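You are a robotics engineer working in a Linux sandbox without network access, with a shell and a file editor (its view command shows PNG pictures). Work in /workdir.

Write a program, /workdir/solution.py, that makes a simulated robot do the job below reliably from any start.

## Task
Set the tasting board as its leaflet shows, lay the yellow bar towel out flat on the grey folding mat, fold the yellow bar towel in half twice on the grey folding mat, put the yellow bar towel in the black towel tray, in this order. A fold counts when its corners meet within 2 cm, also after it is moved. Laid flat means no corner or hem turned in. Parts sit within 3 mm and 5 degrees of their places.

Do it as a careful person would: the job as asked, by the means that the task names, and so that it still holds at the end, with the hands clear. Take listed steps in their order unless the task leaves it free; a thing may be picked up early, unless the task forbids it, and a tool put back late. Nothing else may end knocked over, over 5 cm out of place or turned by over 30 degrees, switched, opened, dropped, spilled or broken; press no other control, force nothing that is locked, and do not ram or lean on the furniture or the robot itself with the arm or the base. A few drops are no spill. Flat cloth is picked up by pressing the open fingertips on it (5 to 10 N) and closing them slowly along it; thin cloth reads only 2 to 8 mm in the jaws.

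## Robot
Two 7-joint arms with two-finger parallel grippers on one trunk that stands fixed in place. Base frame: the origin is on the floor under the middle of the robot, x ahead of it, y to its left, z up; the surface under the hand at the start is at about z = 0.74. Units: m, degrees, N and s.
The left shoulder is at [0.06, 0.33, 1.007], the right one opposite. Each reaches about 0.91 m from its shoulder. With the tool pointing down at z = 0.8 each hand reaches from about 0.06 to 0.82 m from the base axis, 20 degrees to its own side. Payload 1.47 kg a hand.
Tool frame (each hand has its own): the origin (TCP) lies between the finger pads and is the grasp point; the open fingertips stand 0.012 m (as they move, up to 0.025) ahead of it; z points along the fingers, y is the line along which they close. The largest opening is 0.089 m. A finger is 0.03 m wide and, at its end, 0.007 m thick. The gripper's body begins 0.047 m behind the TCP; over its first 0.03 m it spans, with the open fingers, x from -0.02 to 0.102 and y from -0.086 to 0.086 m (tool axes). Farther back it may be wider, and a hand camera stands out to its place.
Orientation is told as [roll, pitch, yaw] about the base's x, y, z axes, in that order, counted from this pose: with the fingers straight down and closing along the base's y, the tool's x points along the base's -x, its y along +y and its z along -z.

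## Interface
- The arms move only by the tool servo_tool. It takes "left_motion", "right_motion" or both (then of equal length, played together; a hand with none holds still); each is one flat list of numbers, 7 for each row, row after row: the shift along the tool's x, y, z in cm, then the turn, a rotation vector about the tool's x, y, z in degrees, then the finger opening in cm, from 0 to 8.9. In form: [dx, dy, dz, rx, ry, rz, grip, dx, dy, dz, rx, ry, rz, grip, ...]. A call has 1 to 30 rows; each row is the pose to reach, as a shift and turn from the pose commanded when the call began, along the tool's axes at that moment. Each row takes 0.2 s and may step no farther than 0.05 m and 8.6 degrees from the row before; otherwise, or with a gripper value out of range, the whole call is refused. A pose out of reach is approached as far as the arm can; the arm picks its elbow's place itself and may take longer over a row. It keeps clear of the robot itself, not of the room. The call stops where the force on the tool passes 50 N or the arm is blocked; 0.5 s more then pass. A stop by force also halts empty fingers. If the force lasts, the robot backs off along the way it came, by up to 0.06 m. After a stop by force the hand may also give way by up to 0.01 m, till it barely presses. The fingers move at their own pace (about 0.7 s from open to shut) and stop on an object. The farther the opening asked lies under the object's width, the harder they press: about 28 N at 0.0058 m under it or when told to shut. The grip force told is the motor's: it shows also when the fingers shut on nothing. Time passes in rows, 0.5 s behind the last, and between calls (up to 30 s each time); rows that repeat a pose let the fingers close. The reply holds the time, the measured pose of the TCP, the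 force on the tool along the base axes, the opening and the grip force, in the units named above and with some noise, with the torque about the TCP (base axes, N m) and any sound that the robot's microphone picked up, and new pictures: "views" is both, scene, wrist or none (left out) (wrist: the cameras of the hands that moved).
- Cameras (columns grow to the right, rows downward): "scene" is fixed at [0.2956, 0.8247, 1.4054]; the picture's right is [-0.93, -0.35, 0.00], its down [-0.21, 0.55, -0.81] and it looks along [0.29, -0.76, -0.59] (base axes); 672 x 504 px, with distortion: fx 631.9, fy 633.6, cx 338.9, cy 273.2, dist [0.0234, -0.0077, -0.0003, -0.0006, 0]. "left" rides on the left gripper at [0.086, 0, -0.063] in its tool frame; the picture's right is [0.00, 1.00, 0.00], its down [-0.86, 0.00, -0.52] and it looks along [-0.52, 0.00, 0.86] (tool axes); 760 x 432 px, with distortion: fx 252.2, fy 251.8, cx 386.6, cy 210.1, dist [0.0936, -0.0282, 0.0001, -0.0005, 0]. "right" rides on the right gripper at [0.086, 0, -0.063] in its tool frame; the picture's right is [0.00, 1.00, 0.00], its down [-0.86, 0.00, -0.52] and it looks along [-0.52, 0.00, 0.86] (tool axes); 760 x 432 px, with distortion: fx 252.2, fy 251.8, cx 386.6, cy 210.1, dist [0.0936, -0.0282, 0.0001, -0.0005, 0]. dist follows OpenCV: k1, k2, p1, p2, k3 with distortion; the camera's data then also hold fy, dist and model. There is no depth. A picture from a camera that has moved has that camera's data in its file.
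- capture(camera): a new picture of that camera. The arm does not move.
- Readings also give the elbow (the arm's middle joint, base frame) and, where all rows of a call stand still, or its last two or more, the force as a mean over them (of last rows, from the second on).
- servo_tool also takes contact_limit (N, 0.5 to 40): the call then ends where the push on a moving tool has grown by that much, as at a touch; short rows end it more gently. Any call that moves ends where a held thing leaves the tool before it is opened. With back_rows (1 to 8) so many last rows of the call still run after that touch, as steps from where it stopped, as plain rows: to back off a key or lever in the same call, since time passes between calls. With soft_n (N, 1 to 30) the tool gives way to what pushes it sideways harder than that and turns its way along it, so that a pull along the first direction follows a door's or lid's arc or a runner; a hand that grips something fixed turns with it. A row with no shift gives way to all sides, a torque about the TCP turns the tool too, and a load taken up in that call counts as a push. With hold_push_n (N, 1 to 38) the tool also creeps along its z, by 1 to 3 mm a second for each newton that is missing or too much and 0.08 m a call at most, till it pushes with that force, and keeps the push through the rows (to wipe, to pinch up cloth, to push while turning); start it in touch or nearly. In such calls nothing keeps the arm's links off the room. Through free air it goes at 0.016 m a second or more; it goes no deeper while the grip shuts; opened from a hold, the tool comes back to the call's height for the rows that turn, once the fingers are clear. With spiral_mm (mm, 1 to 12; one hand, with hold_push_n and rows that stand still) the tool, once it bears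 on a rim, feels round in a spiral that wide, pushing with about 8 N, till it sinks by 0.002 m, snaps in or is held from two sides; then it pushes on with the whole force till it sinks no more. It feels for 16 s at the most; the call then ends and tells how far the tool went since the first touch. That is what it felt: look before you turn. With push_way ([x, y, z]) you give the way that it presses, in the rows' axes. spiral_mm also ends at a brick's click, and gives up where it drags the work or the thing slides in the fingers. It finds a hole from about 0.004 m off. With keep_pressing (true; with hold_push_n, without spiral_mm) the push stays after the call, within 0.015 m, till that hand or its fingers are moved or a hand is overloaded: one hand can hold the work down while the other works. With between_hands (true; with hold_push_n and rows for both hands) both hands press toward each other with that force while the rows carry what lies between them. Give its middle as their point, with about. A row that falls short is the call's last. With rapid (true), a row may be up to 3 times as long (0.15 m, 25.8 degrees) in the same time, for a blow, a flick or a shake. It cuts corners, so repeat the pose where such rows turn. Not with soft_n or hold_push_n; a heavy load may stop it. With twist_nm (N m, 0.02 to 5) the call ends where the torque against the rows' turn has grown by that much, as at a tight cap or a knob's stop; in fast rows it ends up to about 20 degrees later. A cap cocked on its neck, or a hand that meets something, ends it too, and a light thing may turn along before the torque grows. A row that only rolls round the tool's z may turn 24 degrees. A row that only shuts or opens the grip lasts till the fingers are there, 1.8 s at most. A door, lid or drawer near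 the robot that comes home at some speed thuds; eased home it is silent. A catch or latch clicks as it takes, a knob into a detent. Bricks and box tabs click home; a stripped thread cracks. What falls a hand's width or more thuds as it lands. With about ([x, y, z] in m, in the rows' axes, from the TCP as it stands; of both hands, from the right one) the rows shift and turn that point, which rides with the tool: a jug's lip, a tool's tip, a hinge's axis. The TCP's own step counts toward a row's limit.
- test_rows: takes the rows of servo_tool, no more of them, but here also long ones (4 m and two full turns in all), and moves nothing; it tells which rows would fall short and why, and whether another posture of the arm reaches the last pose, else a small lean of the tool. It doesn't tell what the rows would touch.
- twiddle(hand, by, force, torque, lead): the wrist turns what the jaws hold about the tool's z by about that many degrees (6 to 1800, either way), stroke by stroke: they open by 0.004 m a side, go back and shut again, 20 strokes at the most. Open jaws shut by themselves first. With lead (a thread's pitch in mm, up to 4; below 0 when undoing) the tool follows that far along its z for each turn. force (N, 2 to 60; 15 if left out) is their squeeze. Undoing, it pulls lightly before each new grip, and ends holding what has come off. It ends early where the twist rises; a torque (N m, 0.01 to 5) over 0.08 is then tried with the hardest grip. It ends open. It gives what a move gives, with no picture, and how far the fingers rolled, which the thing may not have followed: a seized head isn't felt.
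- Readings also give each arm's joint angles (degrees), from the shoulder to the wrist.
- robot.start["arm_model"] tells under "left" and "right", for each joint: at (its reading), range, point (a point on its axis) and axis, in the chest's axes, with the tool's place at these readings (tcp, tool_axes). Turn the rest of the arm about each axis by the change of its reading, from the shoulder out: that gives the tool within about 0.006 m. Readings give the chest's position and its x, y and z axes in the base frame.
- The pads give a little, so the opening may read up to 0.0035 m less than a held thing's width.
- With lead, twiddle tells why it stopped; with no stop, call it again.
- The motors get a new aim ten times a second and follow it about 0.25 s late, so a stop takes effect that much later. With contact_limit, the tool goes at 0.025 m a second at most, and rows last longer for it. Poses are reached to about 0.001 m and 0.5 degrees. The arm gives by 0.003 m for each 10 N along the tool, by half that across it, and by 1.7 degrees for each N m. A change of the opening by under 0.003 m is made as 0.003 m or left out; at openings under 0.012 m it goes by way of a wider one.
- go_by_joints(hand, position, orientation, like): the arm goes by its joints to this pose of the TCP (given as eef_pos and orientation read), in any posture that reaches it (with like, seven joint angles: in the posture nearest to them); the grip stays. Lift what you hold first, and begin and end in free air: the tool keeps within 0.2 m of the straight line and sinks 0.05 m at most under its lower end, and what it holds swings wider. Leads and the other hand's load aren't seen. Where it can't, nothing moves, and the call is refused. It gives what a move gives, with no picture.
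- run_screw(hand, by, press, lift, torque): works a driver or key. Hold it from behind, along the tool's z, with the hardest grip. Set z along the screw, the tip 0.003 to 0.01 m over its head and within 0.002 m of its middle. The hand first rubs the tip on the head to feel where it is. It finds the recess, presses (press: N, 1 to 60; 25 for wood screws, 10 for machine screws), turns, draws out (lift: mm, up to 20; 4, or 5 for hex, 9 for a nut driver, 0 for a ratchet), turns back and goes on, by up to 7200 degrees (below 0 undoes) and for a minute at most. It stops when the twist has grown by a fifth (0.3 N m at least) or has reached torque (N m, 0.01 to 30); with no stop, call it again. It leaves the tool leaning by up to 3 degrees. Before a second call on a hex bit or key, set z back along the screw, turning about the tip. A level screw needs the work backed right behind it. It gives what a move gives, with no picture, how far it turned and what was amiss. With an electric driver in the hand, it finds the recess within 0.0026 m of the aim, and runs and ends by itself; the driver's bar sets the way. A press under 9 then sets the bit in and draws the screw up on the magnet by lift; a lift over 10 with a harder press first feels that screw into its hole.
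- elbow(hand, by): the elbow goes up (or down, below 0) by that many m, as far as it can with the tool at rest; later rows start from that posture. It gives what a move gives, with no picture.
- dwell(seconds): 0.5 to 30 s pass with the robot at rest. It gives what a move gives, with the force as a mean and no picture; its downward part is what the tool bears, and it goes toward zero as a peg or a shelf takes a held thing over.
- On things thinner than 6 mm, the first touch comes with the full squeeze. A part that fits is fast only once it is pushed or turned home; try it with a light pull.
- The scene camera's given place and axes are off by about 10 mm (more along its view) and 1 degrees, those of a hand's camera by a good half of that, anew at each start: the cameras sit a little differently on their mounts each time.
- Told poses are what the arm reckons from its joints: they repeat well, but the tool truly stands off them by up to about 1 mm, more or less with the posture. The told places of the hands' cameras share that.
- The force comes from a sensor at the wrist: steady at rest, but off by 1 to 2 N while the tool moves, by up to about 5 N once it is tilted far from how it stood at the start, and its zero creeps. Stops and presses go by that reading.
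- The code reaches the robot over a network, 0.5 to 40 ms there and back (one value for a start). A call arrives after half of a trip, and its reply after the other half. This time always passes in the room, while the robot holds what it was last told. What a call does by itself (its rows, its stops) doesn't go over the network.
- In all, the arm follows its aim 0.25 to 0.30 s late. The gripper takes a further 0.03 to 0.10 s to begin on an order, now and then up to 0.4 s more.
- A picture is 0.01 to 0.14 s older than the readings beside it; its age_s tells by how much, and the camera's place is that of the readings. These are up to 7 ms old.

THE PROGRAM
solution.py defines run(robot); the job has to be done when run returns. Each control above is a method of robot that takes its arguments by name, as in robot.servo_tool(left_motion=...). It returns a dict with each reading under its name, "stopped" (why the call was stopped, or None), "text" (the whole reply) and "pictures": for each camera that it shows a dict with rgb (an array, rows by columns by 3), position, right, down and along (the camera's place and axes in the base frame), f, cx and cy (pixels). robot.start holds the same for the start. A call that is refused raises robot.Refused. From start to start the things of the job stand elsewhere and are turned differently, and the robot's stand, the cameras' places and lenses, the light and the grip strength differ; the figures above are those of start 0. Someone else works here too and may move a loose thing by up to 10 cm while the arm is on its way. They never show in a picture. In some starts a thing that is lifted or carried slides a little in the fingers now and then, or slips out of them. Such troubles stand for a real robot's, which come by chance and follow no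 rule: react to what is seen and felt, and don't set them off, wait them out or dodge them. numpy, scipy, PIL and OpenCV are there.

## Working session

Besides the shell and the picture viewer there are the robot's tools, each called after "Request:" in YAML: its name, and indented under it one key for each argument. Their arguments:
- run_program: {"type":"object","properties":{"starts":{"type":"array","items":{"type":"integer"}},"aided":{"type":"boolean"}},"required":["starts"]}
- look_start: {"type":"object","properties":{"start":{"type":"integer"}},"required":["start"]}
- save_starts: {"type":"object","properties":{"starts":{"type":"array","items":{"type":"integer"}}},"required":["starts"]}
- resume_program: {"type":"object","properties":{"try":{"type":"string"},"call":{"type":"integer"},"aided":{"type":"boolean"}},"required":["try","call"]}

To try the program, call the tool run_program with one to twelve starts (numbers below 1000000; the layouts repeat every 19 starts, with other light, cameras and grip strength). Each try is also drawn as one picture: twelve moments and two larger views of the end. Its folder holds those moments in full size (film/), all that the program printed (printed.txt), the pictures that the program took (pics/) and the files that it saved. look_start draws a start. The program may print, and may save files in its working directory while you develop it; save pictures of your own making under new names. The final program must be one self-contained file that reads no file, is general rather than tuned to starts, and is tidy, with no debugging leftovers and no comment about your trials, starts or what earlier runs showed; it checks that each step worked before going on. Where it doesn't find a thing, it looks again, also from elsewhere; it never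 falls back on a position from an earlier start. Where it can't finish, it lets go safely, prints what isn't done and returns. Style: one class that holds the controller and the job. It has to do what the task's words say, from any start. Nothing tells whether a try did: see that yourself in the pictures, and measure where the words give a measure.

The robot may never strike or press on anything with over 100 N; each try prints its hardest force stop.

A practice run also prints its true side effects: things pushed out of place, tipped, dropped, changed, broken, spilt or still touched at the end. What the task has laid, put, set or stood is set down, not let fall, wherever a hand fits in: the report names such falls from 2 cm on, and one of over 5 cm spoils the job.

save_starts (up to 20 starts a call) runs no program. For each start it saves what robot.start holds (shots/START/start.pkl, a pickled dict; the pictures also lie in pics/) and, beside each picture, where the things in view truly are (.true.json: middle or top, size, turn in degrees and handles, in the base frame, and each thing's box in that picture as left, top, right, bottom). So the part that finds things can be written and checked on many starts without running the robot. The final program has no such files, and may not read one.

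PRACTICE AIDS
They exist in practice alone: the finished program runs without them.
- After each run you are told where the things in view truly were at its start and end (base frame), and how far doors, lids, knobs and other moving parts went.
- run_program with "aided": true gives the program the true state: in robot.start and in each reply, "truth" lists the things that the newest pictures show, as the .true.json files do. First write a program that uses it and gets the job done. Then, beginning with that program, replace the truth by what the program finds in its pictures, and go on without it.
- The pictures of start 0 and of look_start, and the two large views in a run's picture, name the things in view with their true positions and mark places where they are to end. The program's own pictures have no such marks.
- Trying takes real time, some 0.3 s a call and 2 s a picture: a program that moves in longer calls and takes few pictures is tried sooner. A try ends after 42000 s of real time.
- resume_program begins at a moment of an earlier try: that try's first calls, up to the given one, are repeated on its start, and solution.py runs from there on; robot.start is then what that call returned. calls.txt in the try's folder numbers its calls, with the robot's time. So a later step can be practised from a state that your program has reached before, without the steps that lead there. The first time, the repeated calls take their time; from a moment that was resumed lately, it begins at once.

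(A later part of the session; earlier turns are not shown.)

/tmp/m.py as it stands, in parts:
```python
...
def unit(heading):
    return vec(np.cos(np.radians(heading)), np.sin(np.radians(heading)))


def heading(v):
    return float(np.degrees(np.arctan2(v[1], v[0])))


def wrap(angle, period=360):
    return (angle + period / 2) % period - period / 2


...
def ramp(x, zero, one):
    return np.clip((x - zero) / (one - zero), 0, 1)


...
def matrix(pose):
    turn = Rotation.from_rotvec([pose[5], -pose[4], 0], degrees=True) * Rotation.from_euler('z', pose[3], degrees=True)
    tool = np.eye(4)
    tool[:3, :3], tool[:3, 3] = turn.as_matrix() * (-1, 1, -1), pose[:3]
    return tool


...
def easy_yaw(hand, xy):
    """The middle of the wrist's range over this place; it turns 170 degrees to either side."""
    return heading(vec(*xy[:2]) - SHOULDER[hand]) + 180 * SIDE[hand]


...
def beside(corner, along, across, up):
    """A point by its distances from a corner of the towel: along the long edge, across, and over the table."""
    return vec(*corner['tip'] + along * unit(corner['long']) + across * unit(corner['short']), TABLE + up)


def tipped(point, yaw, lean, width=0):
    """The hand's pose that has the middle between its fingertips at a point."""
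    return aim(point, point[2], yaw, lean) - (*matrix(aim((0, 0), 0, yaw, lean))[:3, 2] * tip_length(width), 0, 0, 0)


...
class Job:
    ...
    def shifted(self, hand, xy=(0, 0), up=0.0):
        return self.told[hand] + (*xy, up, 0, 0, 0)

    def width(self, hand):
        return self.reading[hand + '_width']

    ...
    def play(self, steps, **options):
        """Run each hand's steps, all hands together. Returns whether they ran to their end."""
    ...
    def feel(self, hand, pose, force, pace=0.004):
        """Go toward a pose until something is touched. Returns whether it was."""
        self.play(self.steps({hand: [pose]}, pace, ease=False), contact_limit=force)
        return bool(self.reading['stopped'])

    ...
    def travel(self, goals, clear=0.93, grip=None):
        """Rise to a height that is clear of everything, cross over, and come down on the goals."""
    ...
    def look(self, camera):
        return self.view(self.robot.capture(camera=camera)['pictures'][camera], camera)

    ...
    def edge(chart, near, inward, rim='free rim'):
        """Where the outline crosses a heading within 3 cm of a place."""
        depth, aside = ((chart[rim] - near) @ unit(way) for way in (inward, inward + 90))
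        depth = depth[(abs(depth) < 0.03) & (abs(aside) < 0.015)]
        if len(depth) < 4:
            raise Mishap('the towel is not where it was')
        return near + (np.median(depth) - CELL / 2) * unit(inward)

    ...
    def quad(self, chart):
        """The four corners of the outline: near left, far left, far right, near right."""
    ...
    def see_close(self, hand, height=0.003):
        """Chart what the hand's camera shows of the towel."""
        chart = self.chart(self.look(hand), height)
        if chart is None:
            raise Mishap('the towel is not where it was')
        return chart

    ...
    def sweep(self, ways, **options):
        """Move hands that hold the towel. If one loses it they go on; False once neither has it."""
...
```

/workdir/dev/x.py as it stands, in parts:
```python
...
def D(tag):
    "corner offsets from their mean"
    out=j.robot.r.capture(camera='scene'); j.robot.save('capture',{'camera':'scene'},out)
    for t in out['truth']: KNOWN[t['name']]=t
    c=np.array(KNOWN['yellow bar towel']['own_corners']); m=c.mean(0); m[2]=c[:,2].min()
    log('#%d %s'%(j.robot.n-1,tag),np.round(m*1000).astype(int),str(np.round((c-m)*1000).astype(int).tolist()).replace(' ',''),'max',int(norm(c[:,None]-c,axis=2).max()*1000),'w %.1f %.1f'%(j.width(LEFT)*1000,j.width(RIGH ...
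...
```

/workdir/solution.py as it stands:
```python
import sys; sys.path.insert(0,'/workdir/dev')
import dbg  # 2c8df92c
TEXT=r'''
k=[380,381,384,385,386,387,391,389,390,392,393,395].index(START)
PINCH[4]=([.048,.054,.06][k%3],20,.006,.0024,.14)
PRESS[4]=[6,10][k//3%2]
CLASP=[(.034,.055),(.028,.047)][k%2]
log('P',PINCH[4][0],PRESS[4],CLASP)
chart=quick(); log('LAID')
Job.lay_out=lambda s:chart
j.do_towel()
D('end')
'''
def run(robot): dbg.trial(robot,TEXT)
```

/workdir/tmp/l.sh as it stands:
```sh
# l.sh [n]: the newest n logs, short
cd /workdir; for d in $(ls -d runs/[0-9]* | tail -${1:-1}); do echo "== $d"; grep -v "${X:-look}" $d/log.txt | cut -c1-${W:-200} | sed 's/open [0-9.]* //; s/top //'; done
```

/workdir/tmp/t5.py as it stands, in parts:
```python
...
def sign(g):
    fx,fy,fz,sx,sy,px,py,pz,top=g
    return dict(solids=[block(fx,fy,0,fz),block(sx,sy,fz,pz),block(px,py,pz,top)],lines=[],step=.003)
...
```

```bash
cd /workdir && for n in $(seq 26 40) 45 46 47 $(seq 50 77); do d=$(ls -d runs/$(printf %03d $n)_*); f=$(grep -o 'stow[a-z0-9]*(\|sidecarry([^)]*)\|scoop([^)]*)\|lengthwise([^)]*)\|flip2\?(\|along(\|onefold(\|twofold(\|midfold(\|fold2x\?(' $d/solution.py | sort -u | paste -sd' '); echo "$n $f | $(grep -v look $d/log.txt | tail -1 | sed 's/open [0-9.]* //; s/ w .*//' | cut -c1-125)"; done | cut -c1-230; sed -n 142,164p dev/x_old.py; sed -n 277,297p dev/x_old.py
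```

```text
26  | #16 fold1 [[378,58,741],[385,44,748],[384,-366,743],[385,-360,741]] top 758 d 17 6 418 410 424 404
27  | #15 fold2 [[383,-248,741],[410,-210,741],[405,-227,748],[407,-222,746]] top 774 d 46 5 35 19 31 13
28  | #25 fold2 [[400,-240,747],[420,-200,741],[405,-224,746],[404,-220,745]] top 772 d 45 4 20 28 16 25
29  | #21 fold2 [[421,-181,742],[418,-134,741],[405,-217,742],[405,-210,741]] top 781 d 47 7 33 84 39 77
30  | #21 fold2 [[361,-233,744],[349,-203,741],[385,-226,742],[381,-220,741]] top 780 d 32 7 24 42 25 36
31  | #21 fold2 [[389,-226,741],[382,-189,741],[409,-232,743],[408,-229,742]] top 772 d 37 3 19 50 20 47
32  | #21 fold2 [[389,-234,742],[415,-186,741],[399,-227,745],[401,-220,744]] top 776 d 54 7 18 44 12 36
33  | #16 fold2 [[416,-206,742],[403,-172,741],[441,-200,743],[442,-200,741]] top 772 d 36 2 26 47 25 48
34  | #16 fold2 [[431,-115,743],[432,-140,752],[445,-124,741],[439,-121,743]] top 772 d 26 7 10 23 16 22
35  | #16 fold2 [[341,-161,741],[439,-174,741],[438,-183,742],[387,-199,741]] top 783 d 98 53 59 9 99 57
36  | #36 after [[229,-359,741],[464,-344,741],[494,47,743],[228,50,741]] top 756 d 235 266 409 392 484 459
37 fold2( stow( | #42 tray [[571,180,759],[695,251,759],[720,284,774],[580,177,745]] top 784 d 142 178 16 44 182 137
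38 fold2( stow( | #56 tray [[626,175,766],[664,238,745],[706,300,745],[560,191,745]] top 797 d 76 182 71 74 149 114
39  | #191 back [[337,-411,743],[347,-386,752],[412,5,755],[420,-6,746]] top 756 d 28 16 413 396 422 386
40 flip2( stow2( | #39 tray [[672,396,756],[671,397,745],[681,383,746],[679,382,745]] top 775 d 11 2 19 17 18 17
45 stow3( | #14 laid [[796,317,747],[779,336,745],[786,324,748],[773,333,751]] top 792 d 25 16 28 14 12 9
46 stow3( | #14 laid [[786,417,766],[779,438,749],[770,436,746],[765,420,745]] top 791 d 27 16 29 9 31 23
47  | #39 pressed mid -0.060 [[729,488,766],[725,485,755],[721,485,745],[718,473,745]] top 772 d 12 12 28 10 22 17
50 midfold( | #20 fold2 [[397,-146,741],[401,-204,741],[428,-149,746],[418,-156,741]] top 778 d 58 13 23 61 31 50
51 twofold( | #30 fold2 [[511,-179,741],[483,-247,741],[505,-160,748],[494,-152,741]] top 785 d 73 15 31 90 21 95
52 twofold( | #26 fold2 [[505,-65,741],[521,-93,743],[499,-56,746],[480,-59,741]] top 821 d 32 19 25 43 11 53
53 twofold( | #26 fold2 [[503,-76,741],[492,-128,741],[487,-69,741],[490,-79,742]] top 788 d 53 10 13 59 17 49
54 onefold( | #23 fold2 [[514,-288,744],[517,-281,752],[477,-263,741],[461,-281,743]] top 768 d 11 24 53 45 44 56
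55 onefold( | #23 fold2 [[516,-115,741],[513,-127,744],[477,-118,752],[464,-114,743]] top 777 d 12 16 52 37 40 50
56 sidecarry(chart) | #22 tray [[746,346,749],[765,352,758],[765,344,748],[762,268,751]] top 788 d 21 76 79 12 19 84
57  | f2o2 0.37 -0.188 True ok
58 along( | #42 fold2 [[461,-106,743],[633,-187,744],[606,-162,747],[482,-115,745]] top 794 d 190 132 22 36 155 167
59 along( | #39 fold2 [[520,-94,741],[594,-142,741],[528,-22,751],[516,-10,744]] top 771 d 88 18 84 137 73 153
60 along( | #39 fold2 [[523,-6,741],[533,-20,743],[521,-36,751],[517,-30,741]] top 761 d 17 12 24 21 31 18
61 along( | #39 fold2 [[427,-164,741],[598,-220,742],[529,-28,751],[517,-20,741]] top 786 d 179 17 169 204 170 215
62 along( | #38 fold2 [[524,-16,741],[513,-20,746],[507,-16,757],[483,-9,741]] top 768 d 12 29 41 13 23 32
63 along( | #38 fold2 [[454,-147,742],[611,-185,742],[529,-19,752],[519,-9,743]] top 772 d 161 16 152 185 148 198
64 along( | #45 fold2 [[446,-132,741],[591,-155,741],[529,-22,742],[525,-53,741]] top 786 d 146 31 111 146 137 121
65 along( | #45 fold2 [[524,-27,741],[534,-43,744],[509,-18,752],[501,-21,741]] top 779 d 19 13 23 36 20 39
66 along( | #59 fold2 [498 -14 741] [[14,7,0],[4,-11,8],[-8,-2,15],[-10,6,0]] max 27
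67 along( | #60 fold2 [507 -15 741] [[9,-1,0],[11,-3,4],[3,2,13],[-24,1,0]] max 35
68 along( | #56 fold2 [502 -22 741] [[12,6,0],[15,-20,2],[-12,3,12],[-16,12,0]] max 44
69 lengthwise(chart) scoop(y) | #46 end [[658,-146,745],[655,-144,744],[268,-141,713],[263,-148,718]] top 756 d 3 9 395 388 391 392
70 flip( scoop(RIGHT,E,way) | #40 end [[530,-276,741],[432,-219,771],[474,-166,751],[475,-160,742]] top 773 d 117 10 128 70 123 78
71 scoop(RIGHT,K,long,short) | #26 hangS [[481,-415,744],[485,-407,751],[476,-11,752],[477,-8,742]] top 760 d 11 10 407 396 404 399
72  | #40 down [[381,-322,759],[434,-357,741],[475,-23,752],[477,-20,742]] top 783 d 66 10 317 336 313 339
73 scoop(RIGHT,K,long,short) | #25 lowL [[470,-486,794],[477,-459,803],[479,-95,752],[480,-93,742]] top 803 d 29 10 396 367 393 371
74 flip( scoop(RIGHT,K,long,short,a=.026) | #30 top [[491,-125,750],[491,-126,749],[489,-126,746],[489,-124,741]] top 763 d 1 5 9 3 4 8
75 scoop(LEFT,K,long,short,a=.026,depth=.032,lean=20) | #28 end [468 -52 745] [[-8,-8,3],[-5,-4,3],[-3,3,2],[15,8,0]] max 28
76 scoop(LEFT,K,long,short,**{**dict(a=.026,lean=20) | #24 end [485 -57 741] [[-7,-3,8],[1,-2,8],[0,1,7],[5,5,0]] max 16
77 scoop(LEFT,K,long,short,**{**dict(a=.026,lean=20) | #24 end [466 -68 743] [[-6,-3,5],[1,-6,6],[2,1,6],[4,10,0]] max 17
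def stow3(chart,depth=.05,force=6,inset=.062,sg=-1,lean=0):
    self=j
    def station(past, up,le=0):
        way = 90 + wrap(heading(self.tray[:2, 1]) - 90, 180)
        p=reaching(aim(self.tray[:2, 3] + sg*past * unit(way), 0.766 + up, way + 90)); p[5]-=sg*le; return p
    def reaching(pose):
        way = pose[:2] - SHOULDER[LEFT]
        lean = np.clip(260 * (norm(way) - REACH + 0.015 + 0.25 * max(pose[2] - 0.9, 0)), 0, 40)
        return aim(pose, pose[2], pose[3], lean * unit(heading(way)))
    corner = self.quad(chart)[2]
    self.take_end(LEFT, corner, depth, force, 0.003, .016, inset)
    T('pinched',LEFT)
    drop=.175
    back = unit(corner['long'])
    around = aim((self.board[0, 3] + 0.12, self.board_end() - 0.03), 0.88 + drop, 180)
    self.sweep({LEFT: [self.shifted(LEFT, 0.02 * back, 0.06), self.shifted(LEFT, 0.1 * back, drop + 0.0),
                       self.shifted(LEFT, 0.1 * back, drop + 0.11), reaching(around), station(-0.18, drop + 0.11),station(-0.18, drop + 0.06)]}, pace=0.02, rest=3)
    T('hang')
    slope = (-0.18, drop + 0.05), (-0.13, drop + 0.02), (-0.05, drop - 0.035,lean/2), (0.05, 0.04,lean), (0.075, 0.018,lean)
    self.sweep({LEFT: [station(*knot) for knot in slope]}, pace=0.02, rest=1)
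    T('laid',LEFT)
    self.release({LEFT: self.told[LEFT][3] - 90*sg}, 0.04)
    self.look_down(LEFT, self.tray[:2, 3], 1.0)
def sidecarry(chart,depth=.045,force=7,at=.5,lean=20,endup=.018,flip=False):
    q=j.quad(chart); log('quad',[np.round(c['tip']*1000) for c in q])
    way=heading(q[0]['tip']-q[3]['tip']); n=unit(way-90); mid=q[0]['tip']*(1-at)+q[3]['tip']*at
    j.clear_way(LEFT); j.hover({LEFT:(mid+.02*n,way)},depth+.01)
    edge=j.edge(j.see_close(LEFT,.012),mid,way-90); log('edge',edge)
    j.pinch(LEFT,edge,way-90,way,depth,force)
    T('pinched3',LEFT)
    drop=.136-depth
    def st(a,up,le=0):
        p=j.tray[:2,3]+(a,(.5-at)*.205); le=max(le,260*(norm(p-SHOULDER[LEFT])-REACH+.015))
        return aim(p,.766+up,90,(le,0))
    around=aim((j.board[0,3]+.12,j.board_end()-.03),.88+drop,90,(15,0))
    j.go(LEFT,j.shifted(LEFT,.01*n,.04),j.shifted(LEFT,.02*n,drop+.04),pace=.02,rest=2)
    T('lifted3',LEFT)
    j.go(LEFT,j.shifted(LEFT,up=.09),around,st(.1,drop+.12),st(.11,drop+.05),pace=.02,rest=3)
    T('hang3')
    j.go(LEFT,st(.1,drop+.03),st(.07,drop),st(.03,drop-.025,lean/2),st(-.025,.035,lean),st(-.068+depth,endup,lean),pace=.015,rest=1)
    T('laid3',LEFT)
    j.release({LEFT:180},depth)
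    j.look_down(LEFT,j.tray[:2,3],1.0)
    T('tray',LEFT)
```

```bash
cd /workdir && cat >> dev/x.py <<'E'
def crease_of(chart):
    q=j.quad(chart); a,b=q[2]['tip'],q[3]['tip']; along=heading(b-a)
    return {'tip':(a+b)/2,'long':along,'short':along-90}
def nip(hand,fold,depth,lean=30,thick=.006,force=6,gap=.012,h=.012,at=.005):
    span,(cos,sin)=depth+gap,unit(lean)
    def fingers(width,up):
        yaw=easy_yaw(hand,fold['tip'])+wrap(fold['long']-easy_yaw(hand,fold['tip']))
        roll=np.degrees(np.arcsin(thick/(max(width,.013)+.007)))
        pin=beside(fold,at*(lean>0)-0.015*cos*(lean>0),depth,0.015*sin+thick+up)
        pose=tipped(pin,yaw,roll*unit(fold['short'])-lean*unit(fold['long']),width); way=matrix(pose)[:3,1]
        return pose-(*way*np.sign(way[:2]@unit(fold['short']))*width/2,0,0,0)
    if not j.travel({**REST,hand:fingers(span,.08)},grip=span): log('no reach')
    close=j.see_close(hand,h); old=fold['tip']
    fold={**fold,'tip':j.edge(close,fold['tip'],fold['short'])}
    j.go(hand,fingers(span,.03)); j.feel(hand,fingers(span,-.02),2); up=j.told[hand][2]-fingers(span,0)[2]
    j.look(hand)
    widths=span,span,*np.linspace(span,.013,int(span/.006)),0,0,0
    j.play({hand:[(fingers(w,up),w) for w in widths]},hold_push_n=force)
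    j.go(hand,j.shifted(hand,up=.008),rest=1)
    log('nip d',depth,'lean',lean,'edge',(fold['tip']*1000).round(),'moved %.0f'%((fold['tip']-old)@unit(fold['short'])*1000),'up %.1f'%(up*1000),'W %.1f'%(j.width(hand)*1000))
    return fold
def held(hand,fold,back,up,lean=30,swing=0):
    "fingertips that far back from the crease's place toward the hems"
    yaw=easy_yaw(hand,fold['tip'])+wrap(fold['long']-easy_yaw(hand,fold['tip']))
    return tipped(beside(fold,-.008*(lean>0),back,up+.015*unit(lean)[1]),yaw,swing*unit(fold['short'])-lean*unit(fold['long']))
def hang(hand,fold,lean=30,top=.25):
    j.sweep({hand:[held(hand,fold,*k,lean) for k in ((.04,.05),(.11,.16),(.16,.22),(.17,top))]},pace=.015,rest=3)
    D('hang')
def draw_down(hand,fold,floor=0,lean=30,swing=0,end=.012,start=.27):
    slope=(start,.235),(.21,.205),(.16,.172),(.1,.118),(.05,.06),(.03,.025),(.018,end)
    j.sweep({hand:[held(hand,fold,b,floor+u,lean,swing*ramp(u,.15,.03)) for b,u in slope]},pace=.015,rest=2)
    D('down')
    down=j.told[hand].copy(); way=matrix(down)[:3,1]; way*=-np.sign(way[:2]@unit(fold['short']))
    j.play({hand:[(down+(*way*w/2,0,0,0),w) for w in (0,.013,.022,.03,.03,.03)]})
    j.go(hand,j.shifted(hand,up=.08),pace=.015)
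    D('laid')
E
grep -n "" runs/091_start386/calls.txt | sed -n 160,167p | cut -c1-120; grep -B3 -A2 FOLD2 runs/091_start386/log.txt | cut -c1-120
```

```text
160:160 358.1 s servo_tool
161:161 359.3 s go_by_joints
162:162 361.6 s servo_tool
163:163 361.7 s capture
164:164 366.2 s servo_tool
165:165 366.2 s capture
166:166 367.9 s servo_tool
167:167 370.2 s servo_tool
  t334 goal [ 493.09  -119.066] 174.939
#156 look right [[489,-126,792],[487,-115,758],[489,-118,748],[492,-117,747]] top 792 open 0.26 d 35 3 45 10 44 12
#163 look right [[497,-110,745],[496,-112,741],[490,-117,743],[494,-116,741]] top 767 open 0.27 d 4 4 7 8 10 4
  t362 FOLD2 [ 1.165 -2.63   3.024 -0.654  2.134]
#165 look right [[497,-110,745],[496,-112,741],[490,-117,743],[494,-116,741]] top 767 open 0.27 d 4 4 7 8 10 4
  t366 K [ 357.712 -117.982] [ 356.271 -123.937] -85.424
```

```bash
cd /workdir && ls && wc -l src/*.py && cat dev/x.py
```

```text
dev
pics
runs
shots
solution.py
src
src_bak_078
src_bak_090
start0
tmp
  146 src/00_head.py
  118 src/10_things.py
  128 src/20_arms.py
  256 src/30_see.py
  345 src/40_board.py
  167 src/50_cloth.py
  323 src/60_towel.py
  185 src/70_fold.py
   12 src/90_run.py
 1680 total
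# helpers for aided experiments
KNOWN={}
def T(tag='',cam='scene'):
    out=j.robot.r.capture(camera=cam); j.robot.save('capture',{'camera':cam},out)
    for t in out['truth']: KNOWN[t['name']]=t
    t=KNOWN['yellow bar towel']; c=np.array(t['own_corners'])
    d=[norm(c[a]-c[b]) for a,b in ((0,1),(3,2),(0,3),(1,2),(0,2),(1,3))]
    log('#%d %s'%(j.robot.n-1,tag),str(np.round(c*1000).astype(int).tolist()).replace(' ',''),'top',int(t['top_z']*1000),'open',t['lies_open'],'d',*[int(x*1000) for x in d],'w %.1f %.1f'%(j.width(LEFT)*1000,j.width(RIGHT)*1000))
    return c
import glob,os
def pick(first,options):
    "the option for this run, by the number of run folders"
    n=max(int(os.path.basename(d)[:3]) for d in glob.glob('/workdir/runs/[0-9]*'))
    if not os.path.basename(os.getcwd()).startswith('%03d'%n): n+=1
    P=options[(n-first)%len(options)]; log('P',n,P); return P
import pickle
def restore(run,idx):
    "take over what the job knew at a capture of an earlier try"
    j.__dict__.update(pickle.load(open('/workdir/runs/%s/rec/state_%04d.pkl'%(run,idx),'rb')))
START=int(os.getcwd().split('start')[-1]) if 'start' in os.getcwd() else 0
def quick():
    "to the flat towel, without setting the board"
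    j.travel({RIGHT: REST[RIGHT]}); j.survey([]); Job.set_board=lambda s:s.survey([]); j.prepare()
    return j.lay_out()

def D(tag):
    "corner offsets from their mean"
    out=j.robot.r.capture(camera='scene'); j.robot.save('capture',{'camera':'scene'},out)
    for t in out['truth']: KNOWN[t['name']]=t
    c=np.array(KNOWN['yellow bar towel']['own_corners']); m=c.mean(0); m[2]=c[:,2].min()
    log('#%d %s'%(j.robot.n-1,tag),np.round(m*1000).astype(int),str(np.round((c-m)*1000).astype(int).tolist()).replace(' ',''),'max',int(norm(c[:,None]-c,axis=2).max()*1000),'w %.1f %.1f'%(j.width(LEFT)*1000,j.width(RIGHT)*1000))
def try_pinch(hand,corner,depth=.022,lean=30,thick=0,rise=0,force=6,h=.004,gap=.012):
    span,(cos,sin)=depth+gap,unit(lean); easy=easy_yaw(hand,corner['tip']); yaw=easy+wrap(corner['long']+180-easy)
    def fingers(width,up):
        roll=np.degrees(np.arcsin(thick/(max(width,.013)+.007)))-rise*ramp(width,depth+.001,depth-.009)
        pin=beside(corner,0.03-0.015*cos,depth,0.015*sin+thick+up)
        pose=tipped(pin,yaw,roll*unit(corner['short'])-lean*unit(corner['long']),width); way=matrix(pose)[:3,1]
        return pose-(*way*np.sign(way[:2]@unit(corner['short']))*width/2,0,0,0)
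    j.travel({hand:fingers(span,.08)},clear=.8,grip=span)
    old=corner['tip']
    corner={**corner,'tip':j.edge(j.see_close(hand,h),beside(corner,.03,0,0)[:2],corner['short'])-.03*unit(corner['long'])}
    j.go(hand,fingers(span,.025)); j.feel(hand,fingers(span,-.02),2); up=j.told[hand][2]-fingers(span,0)[2]
    widths=span,span,*np.linspace(span,.013,int((span-.013)/.0031)+1),.013,0,0,0
    j.play({hand:[(fingers(w,up),w) for w in widths]},hold_push_n=force)
    j.go(hand,j.shifted(hand,.004*unit(corner['short']),up=.02),rest=1); w=j.width(hand); j.look(hand)
    log('#%d pinch'%(j.robot.n-1),'edge %.0f'%(corner['tip'][0]*1000),'d',depth,'rise',rise,'up %.1f'%(up*1000),'W %.1f'%(w*1000))
    j.go(hand,j.shifted(hand,-.02*unit(corner['short']),up=-.015),pace=.01)
    j.work_fingers({hand:corner['short']+180},(0,.013,.025,.04,.04)); j.go(hand,j.shifted(hand,up=.05),pace=.02)
    return corner
def true_lowest(s,views,plies):
    out=s.robot.r.capture(camera='scene'); s.robot.save('capture',{'camera':'scene'},out)
    c=np.array([t for t in out['truth'] if 'own_corners' in t and 'towel' in t['name']][0]['own_corners'])
    k=np.argsort(norm(c[:,:2]-s.told[views[0]['camera']][:2],axis=1))[:plies]
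    return c[k].mean(0)
Job.lowest=true_lowest
def crease_of(chart):
    q=j.quad(chart); a,b=q[2]['tip'],q[3]['tip']; along=heading(b-a)
    return {'tip':(a+b)/2,'long':along,'short':along-90}
def nip(hand,fold,depth,lean=30,thick=.006,force=6,gap=.012,h=.012,at=.005):
    span,(cos,sin)=depth+gap,unit(lean)
    def fingers(width,up):
        yaw=easy_yaw(hand,fold['tip'])+wrap(fold['long']-easy_yaw(hand,fold['tip']))
        roll=np.degrees(np.arcsin(thick/(max(width,.013)+.007)))
        pin=beside(fold,at*(lean>0)-0.015*cos*(lean>0),depth,0.015*sin+thick+up)
        pose=tipped(pin,yaw,roll*unit(fold['short'])-lean*unit(fold['long']),width); way=matrix(pose)[:3,1]
        return pose-(*way*np.sign(way[:2]@unit(fold['short']))*width/2,0,0,0)
    if not j.travel({**REST,hand:fingers(span,.08)},grip=span): log('no reach')
    close=j.see_close(hand,h); old=fold['tip']
    fold={**fold,'tip':j.edge(close,fold['tip'],fold['short'])}
    j.go(hand,fingers(span,.03)); j.feel(hand,fingers(span,-.02),2); up=j.told[hand][2]-fingers(span,0)[2]
    j.look(hand)
    widths=span,span,*np.linspace(span,.013,int(span/.006)),0,0,0
    j.play({hand:[(fingers(w,up),w) for w in widths]},hold_push_n=force)
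    j.go(hand,j.shifted(hand,up=.008),rest=1)
    log('nip d',depth,'lean',lean,'edge',(fold['tip']*1000).round(),'moved %.0f'%((fold['tip']-old)@unit(fold['short'])*1000),'up %.1f'%(up*1000),'W %.1f'%(j.width(hand)*1000))
    return fold
def held(hand,fold,back,up,lean=30,swing=0):
    "fingertips that far back from the crease's place toward the hems"
    yaw=easy_yaw(hand,fold['tip'])+wrap(fold['long']-easy_yaw(hand,fold['tip']))
    return tipped(beside(fold,-.008*(lean>0),back,up+.015*unit(lean)[1]),yaw,swing*unit(fold['short'])-lean*unit(fold['long']))
def hang(hand,fold,lean=30,top=.25):
    j.sweep({hand:[held(hand,fold,*k,lean) for k in ((.04,.05),(.11,.16),(.16,.22),(.17,top))]},pace=.015,rest=3)
    D('hang')
def draw_down(hand,fold,floor=0,lean=30,swing=0,end=.012,start=.27):
    slope=(start,.235),(.21,.205),(.16,.172),(.1,.118),(.05,.06),(.03,.025),(.018,end)
    j.sweep({hand:[held(hand,fold,b,floor+u,lean,swing*ramp(u,.15,.03)) for b,u in slope]},pace=.015,rest=2)
    D('down')
    down=j.told[hand].copy(); way=matrix(down)[:3,1]; way*=-np.sign(way[:2]@unit(fold['short']))
    j.play({hand:[(down+(*way*w/2,0,0,0),w) for w in (0,.013,.022,.03,.03,.03)]})
    j.go(hand,j.shifted(hand,up=.08),pace=.015)
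    D('laid')
```

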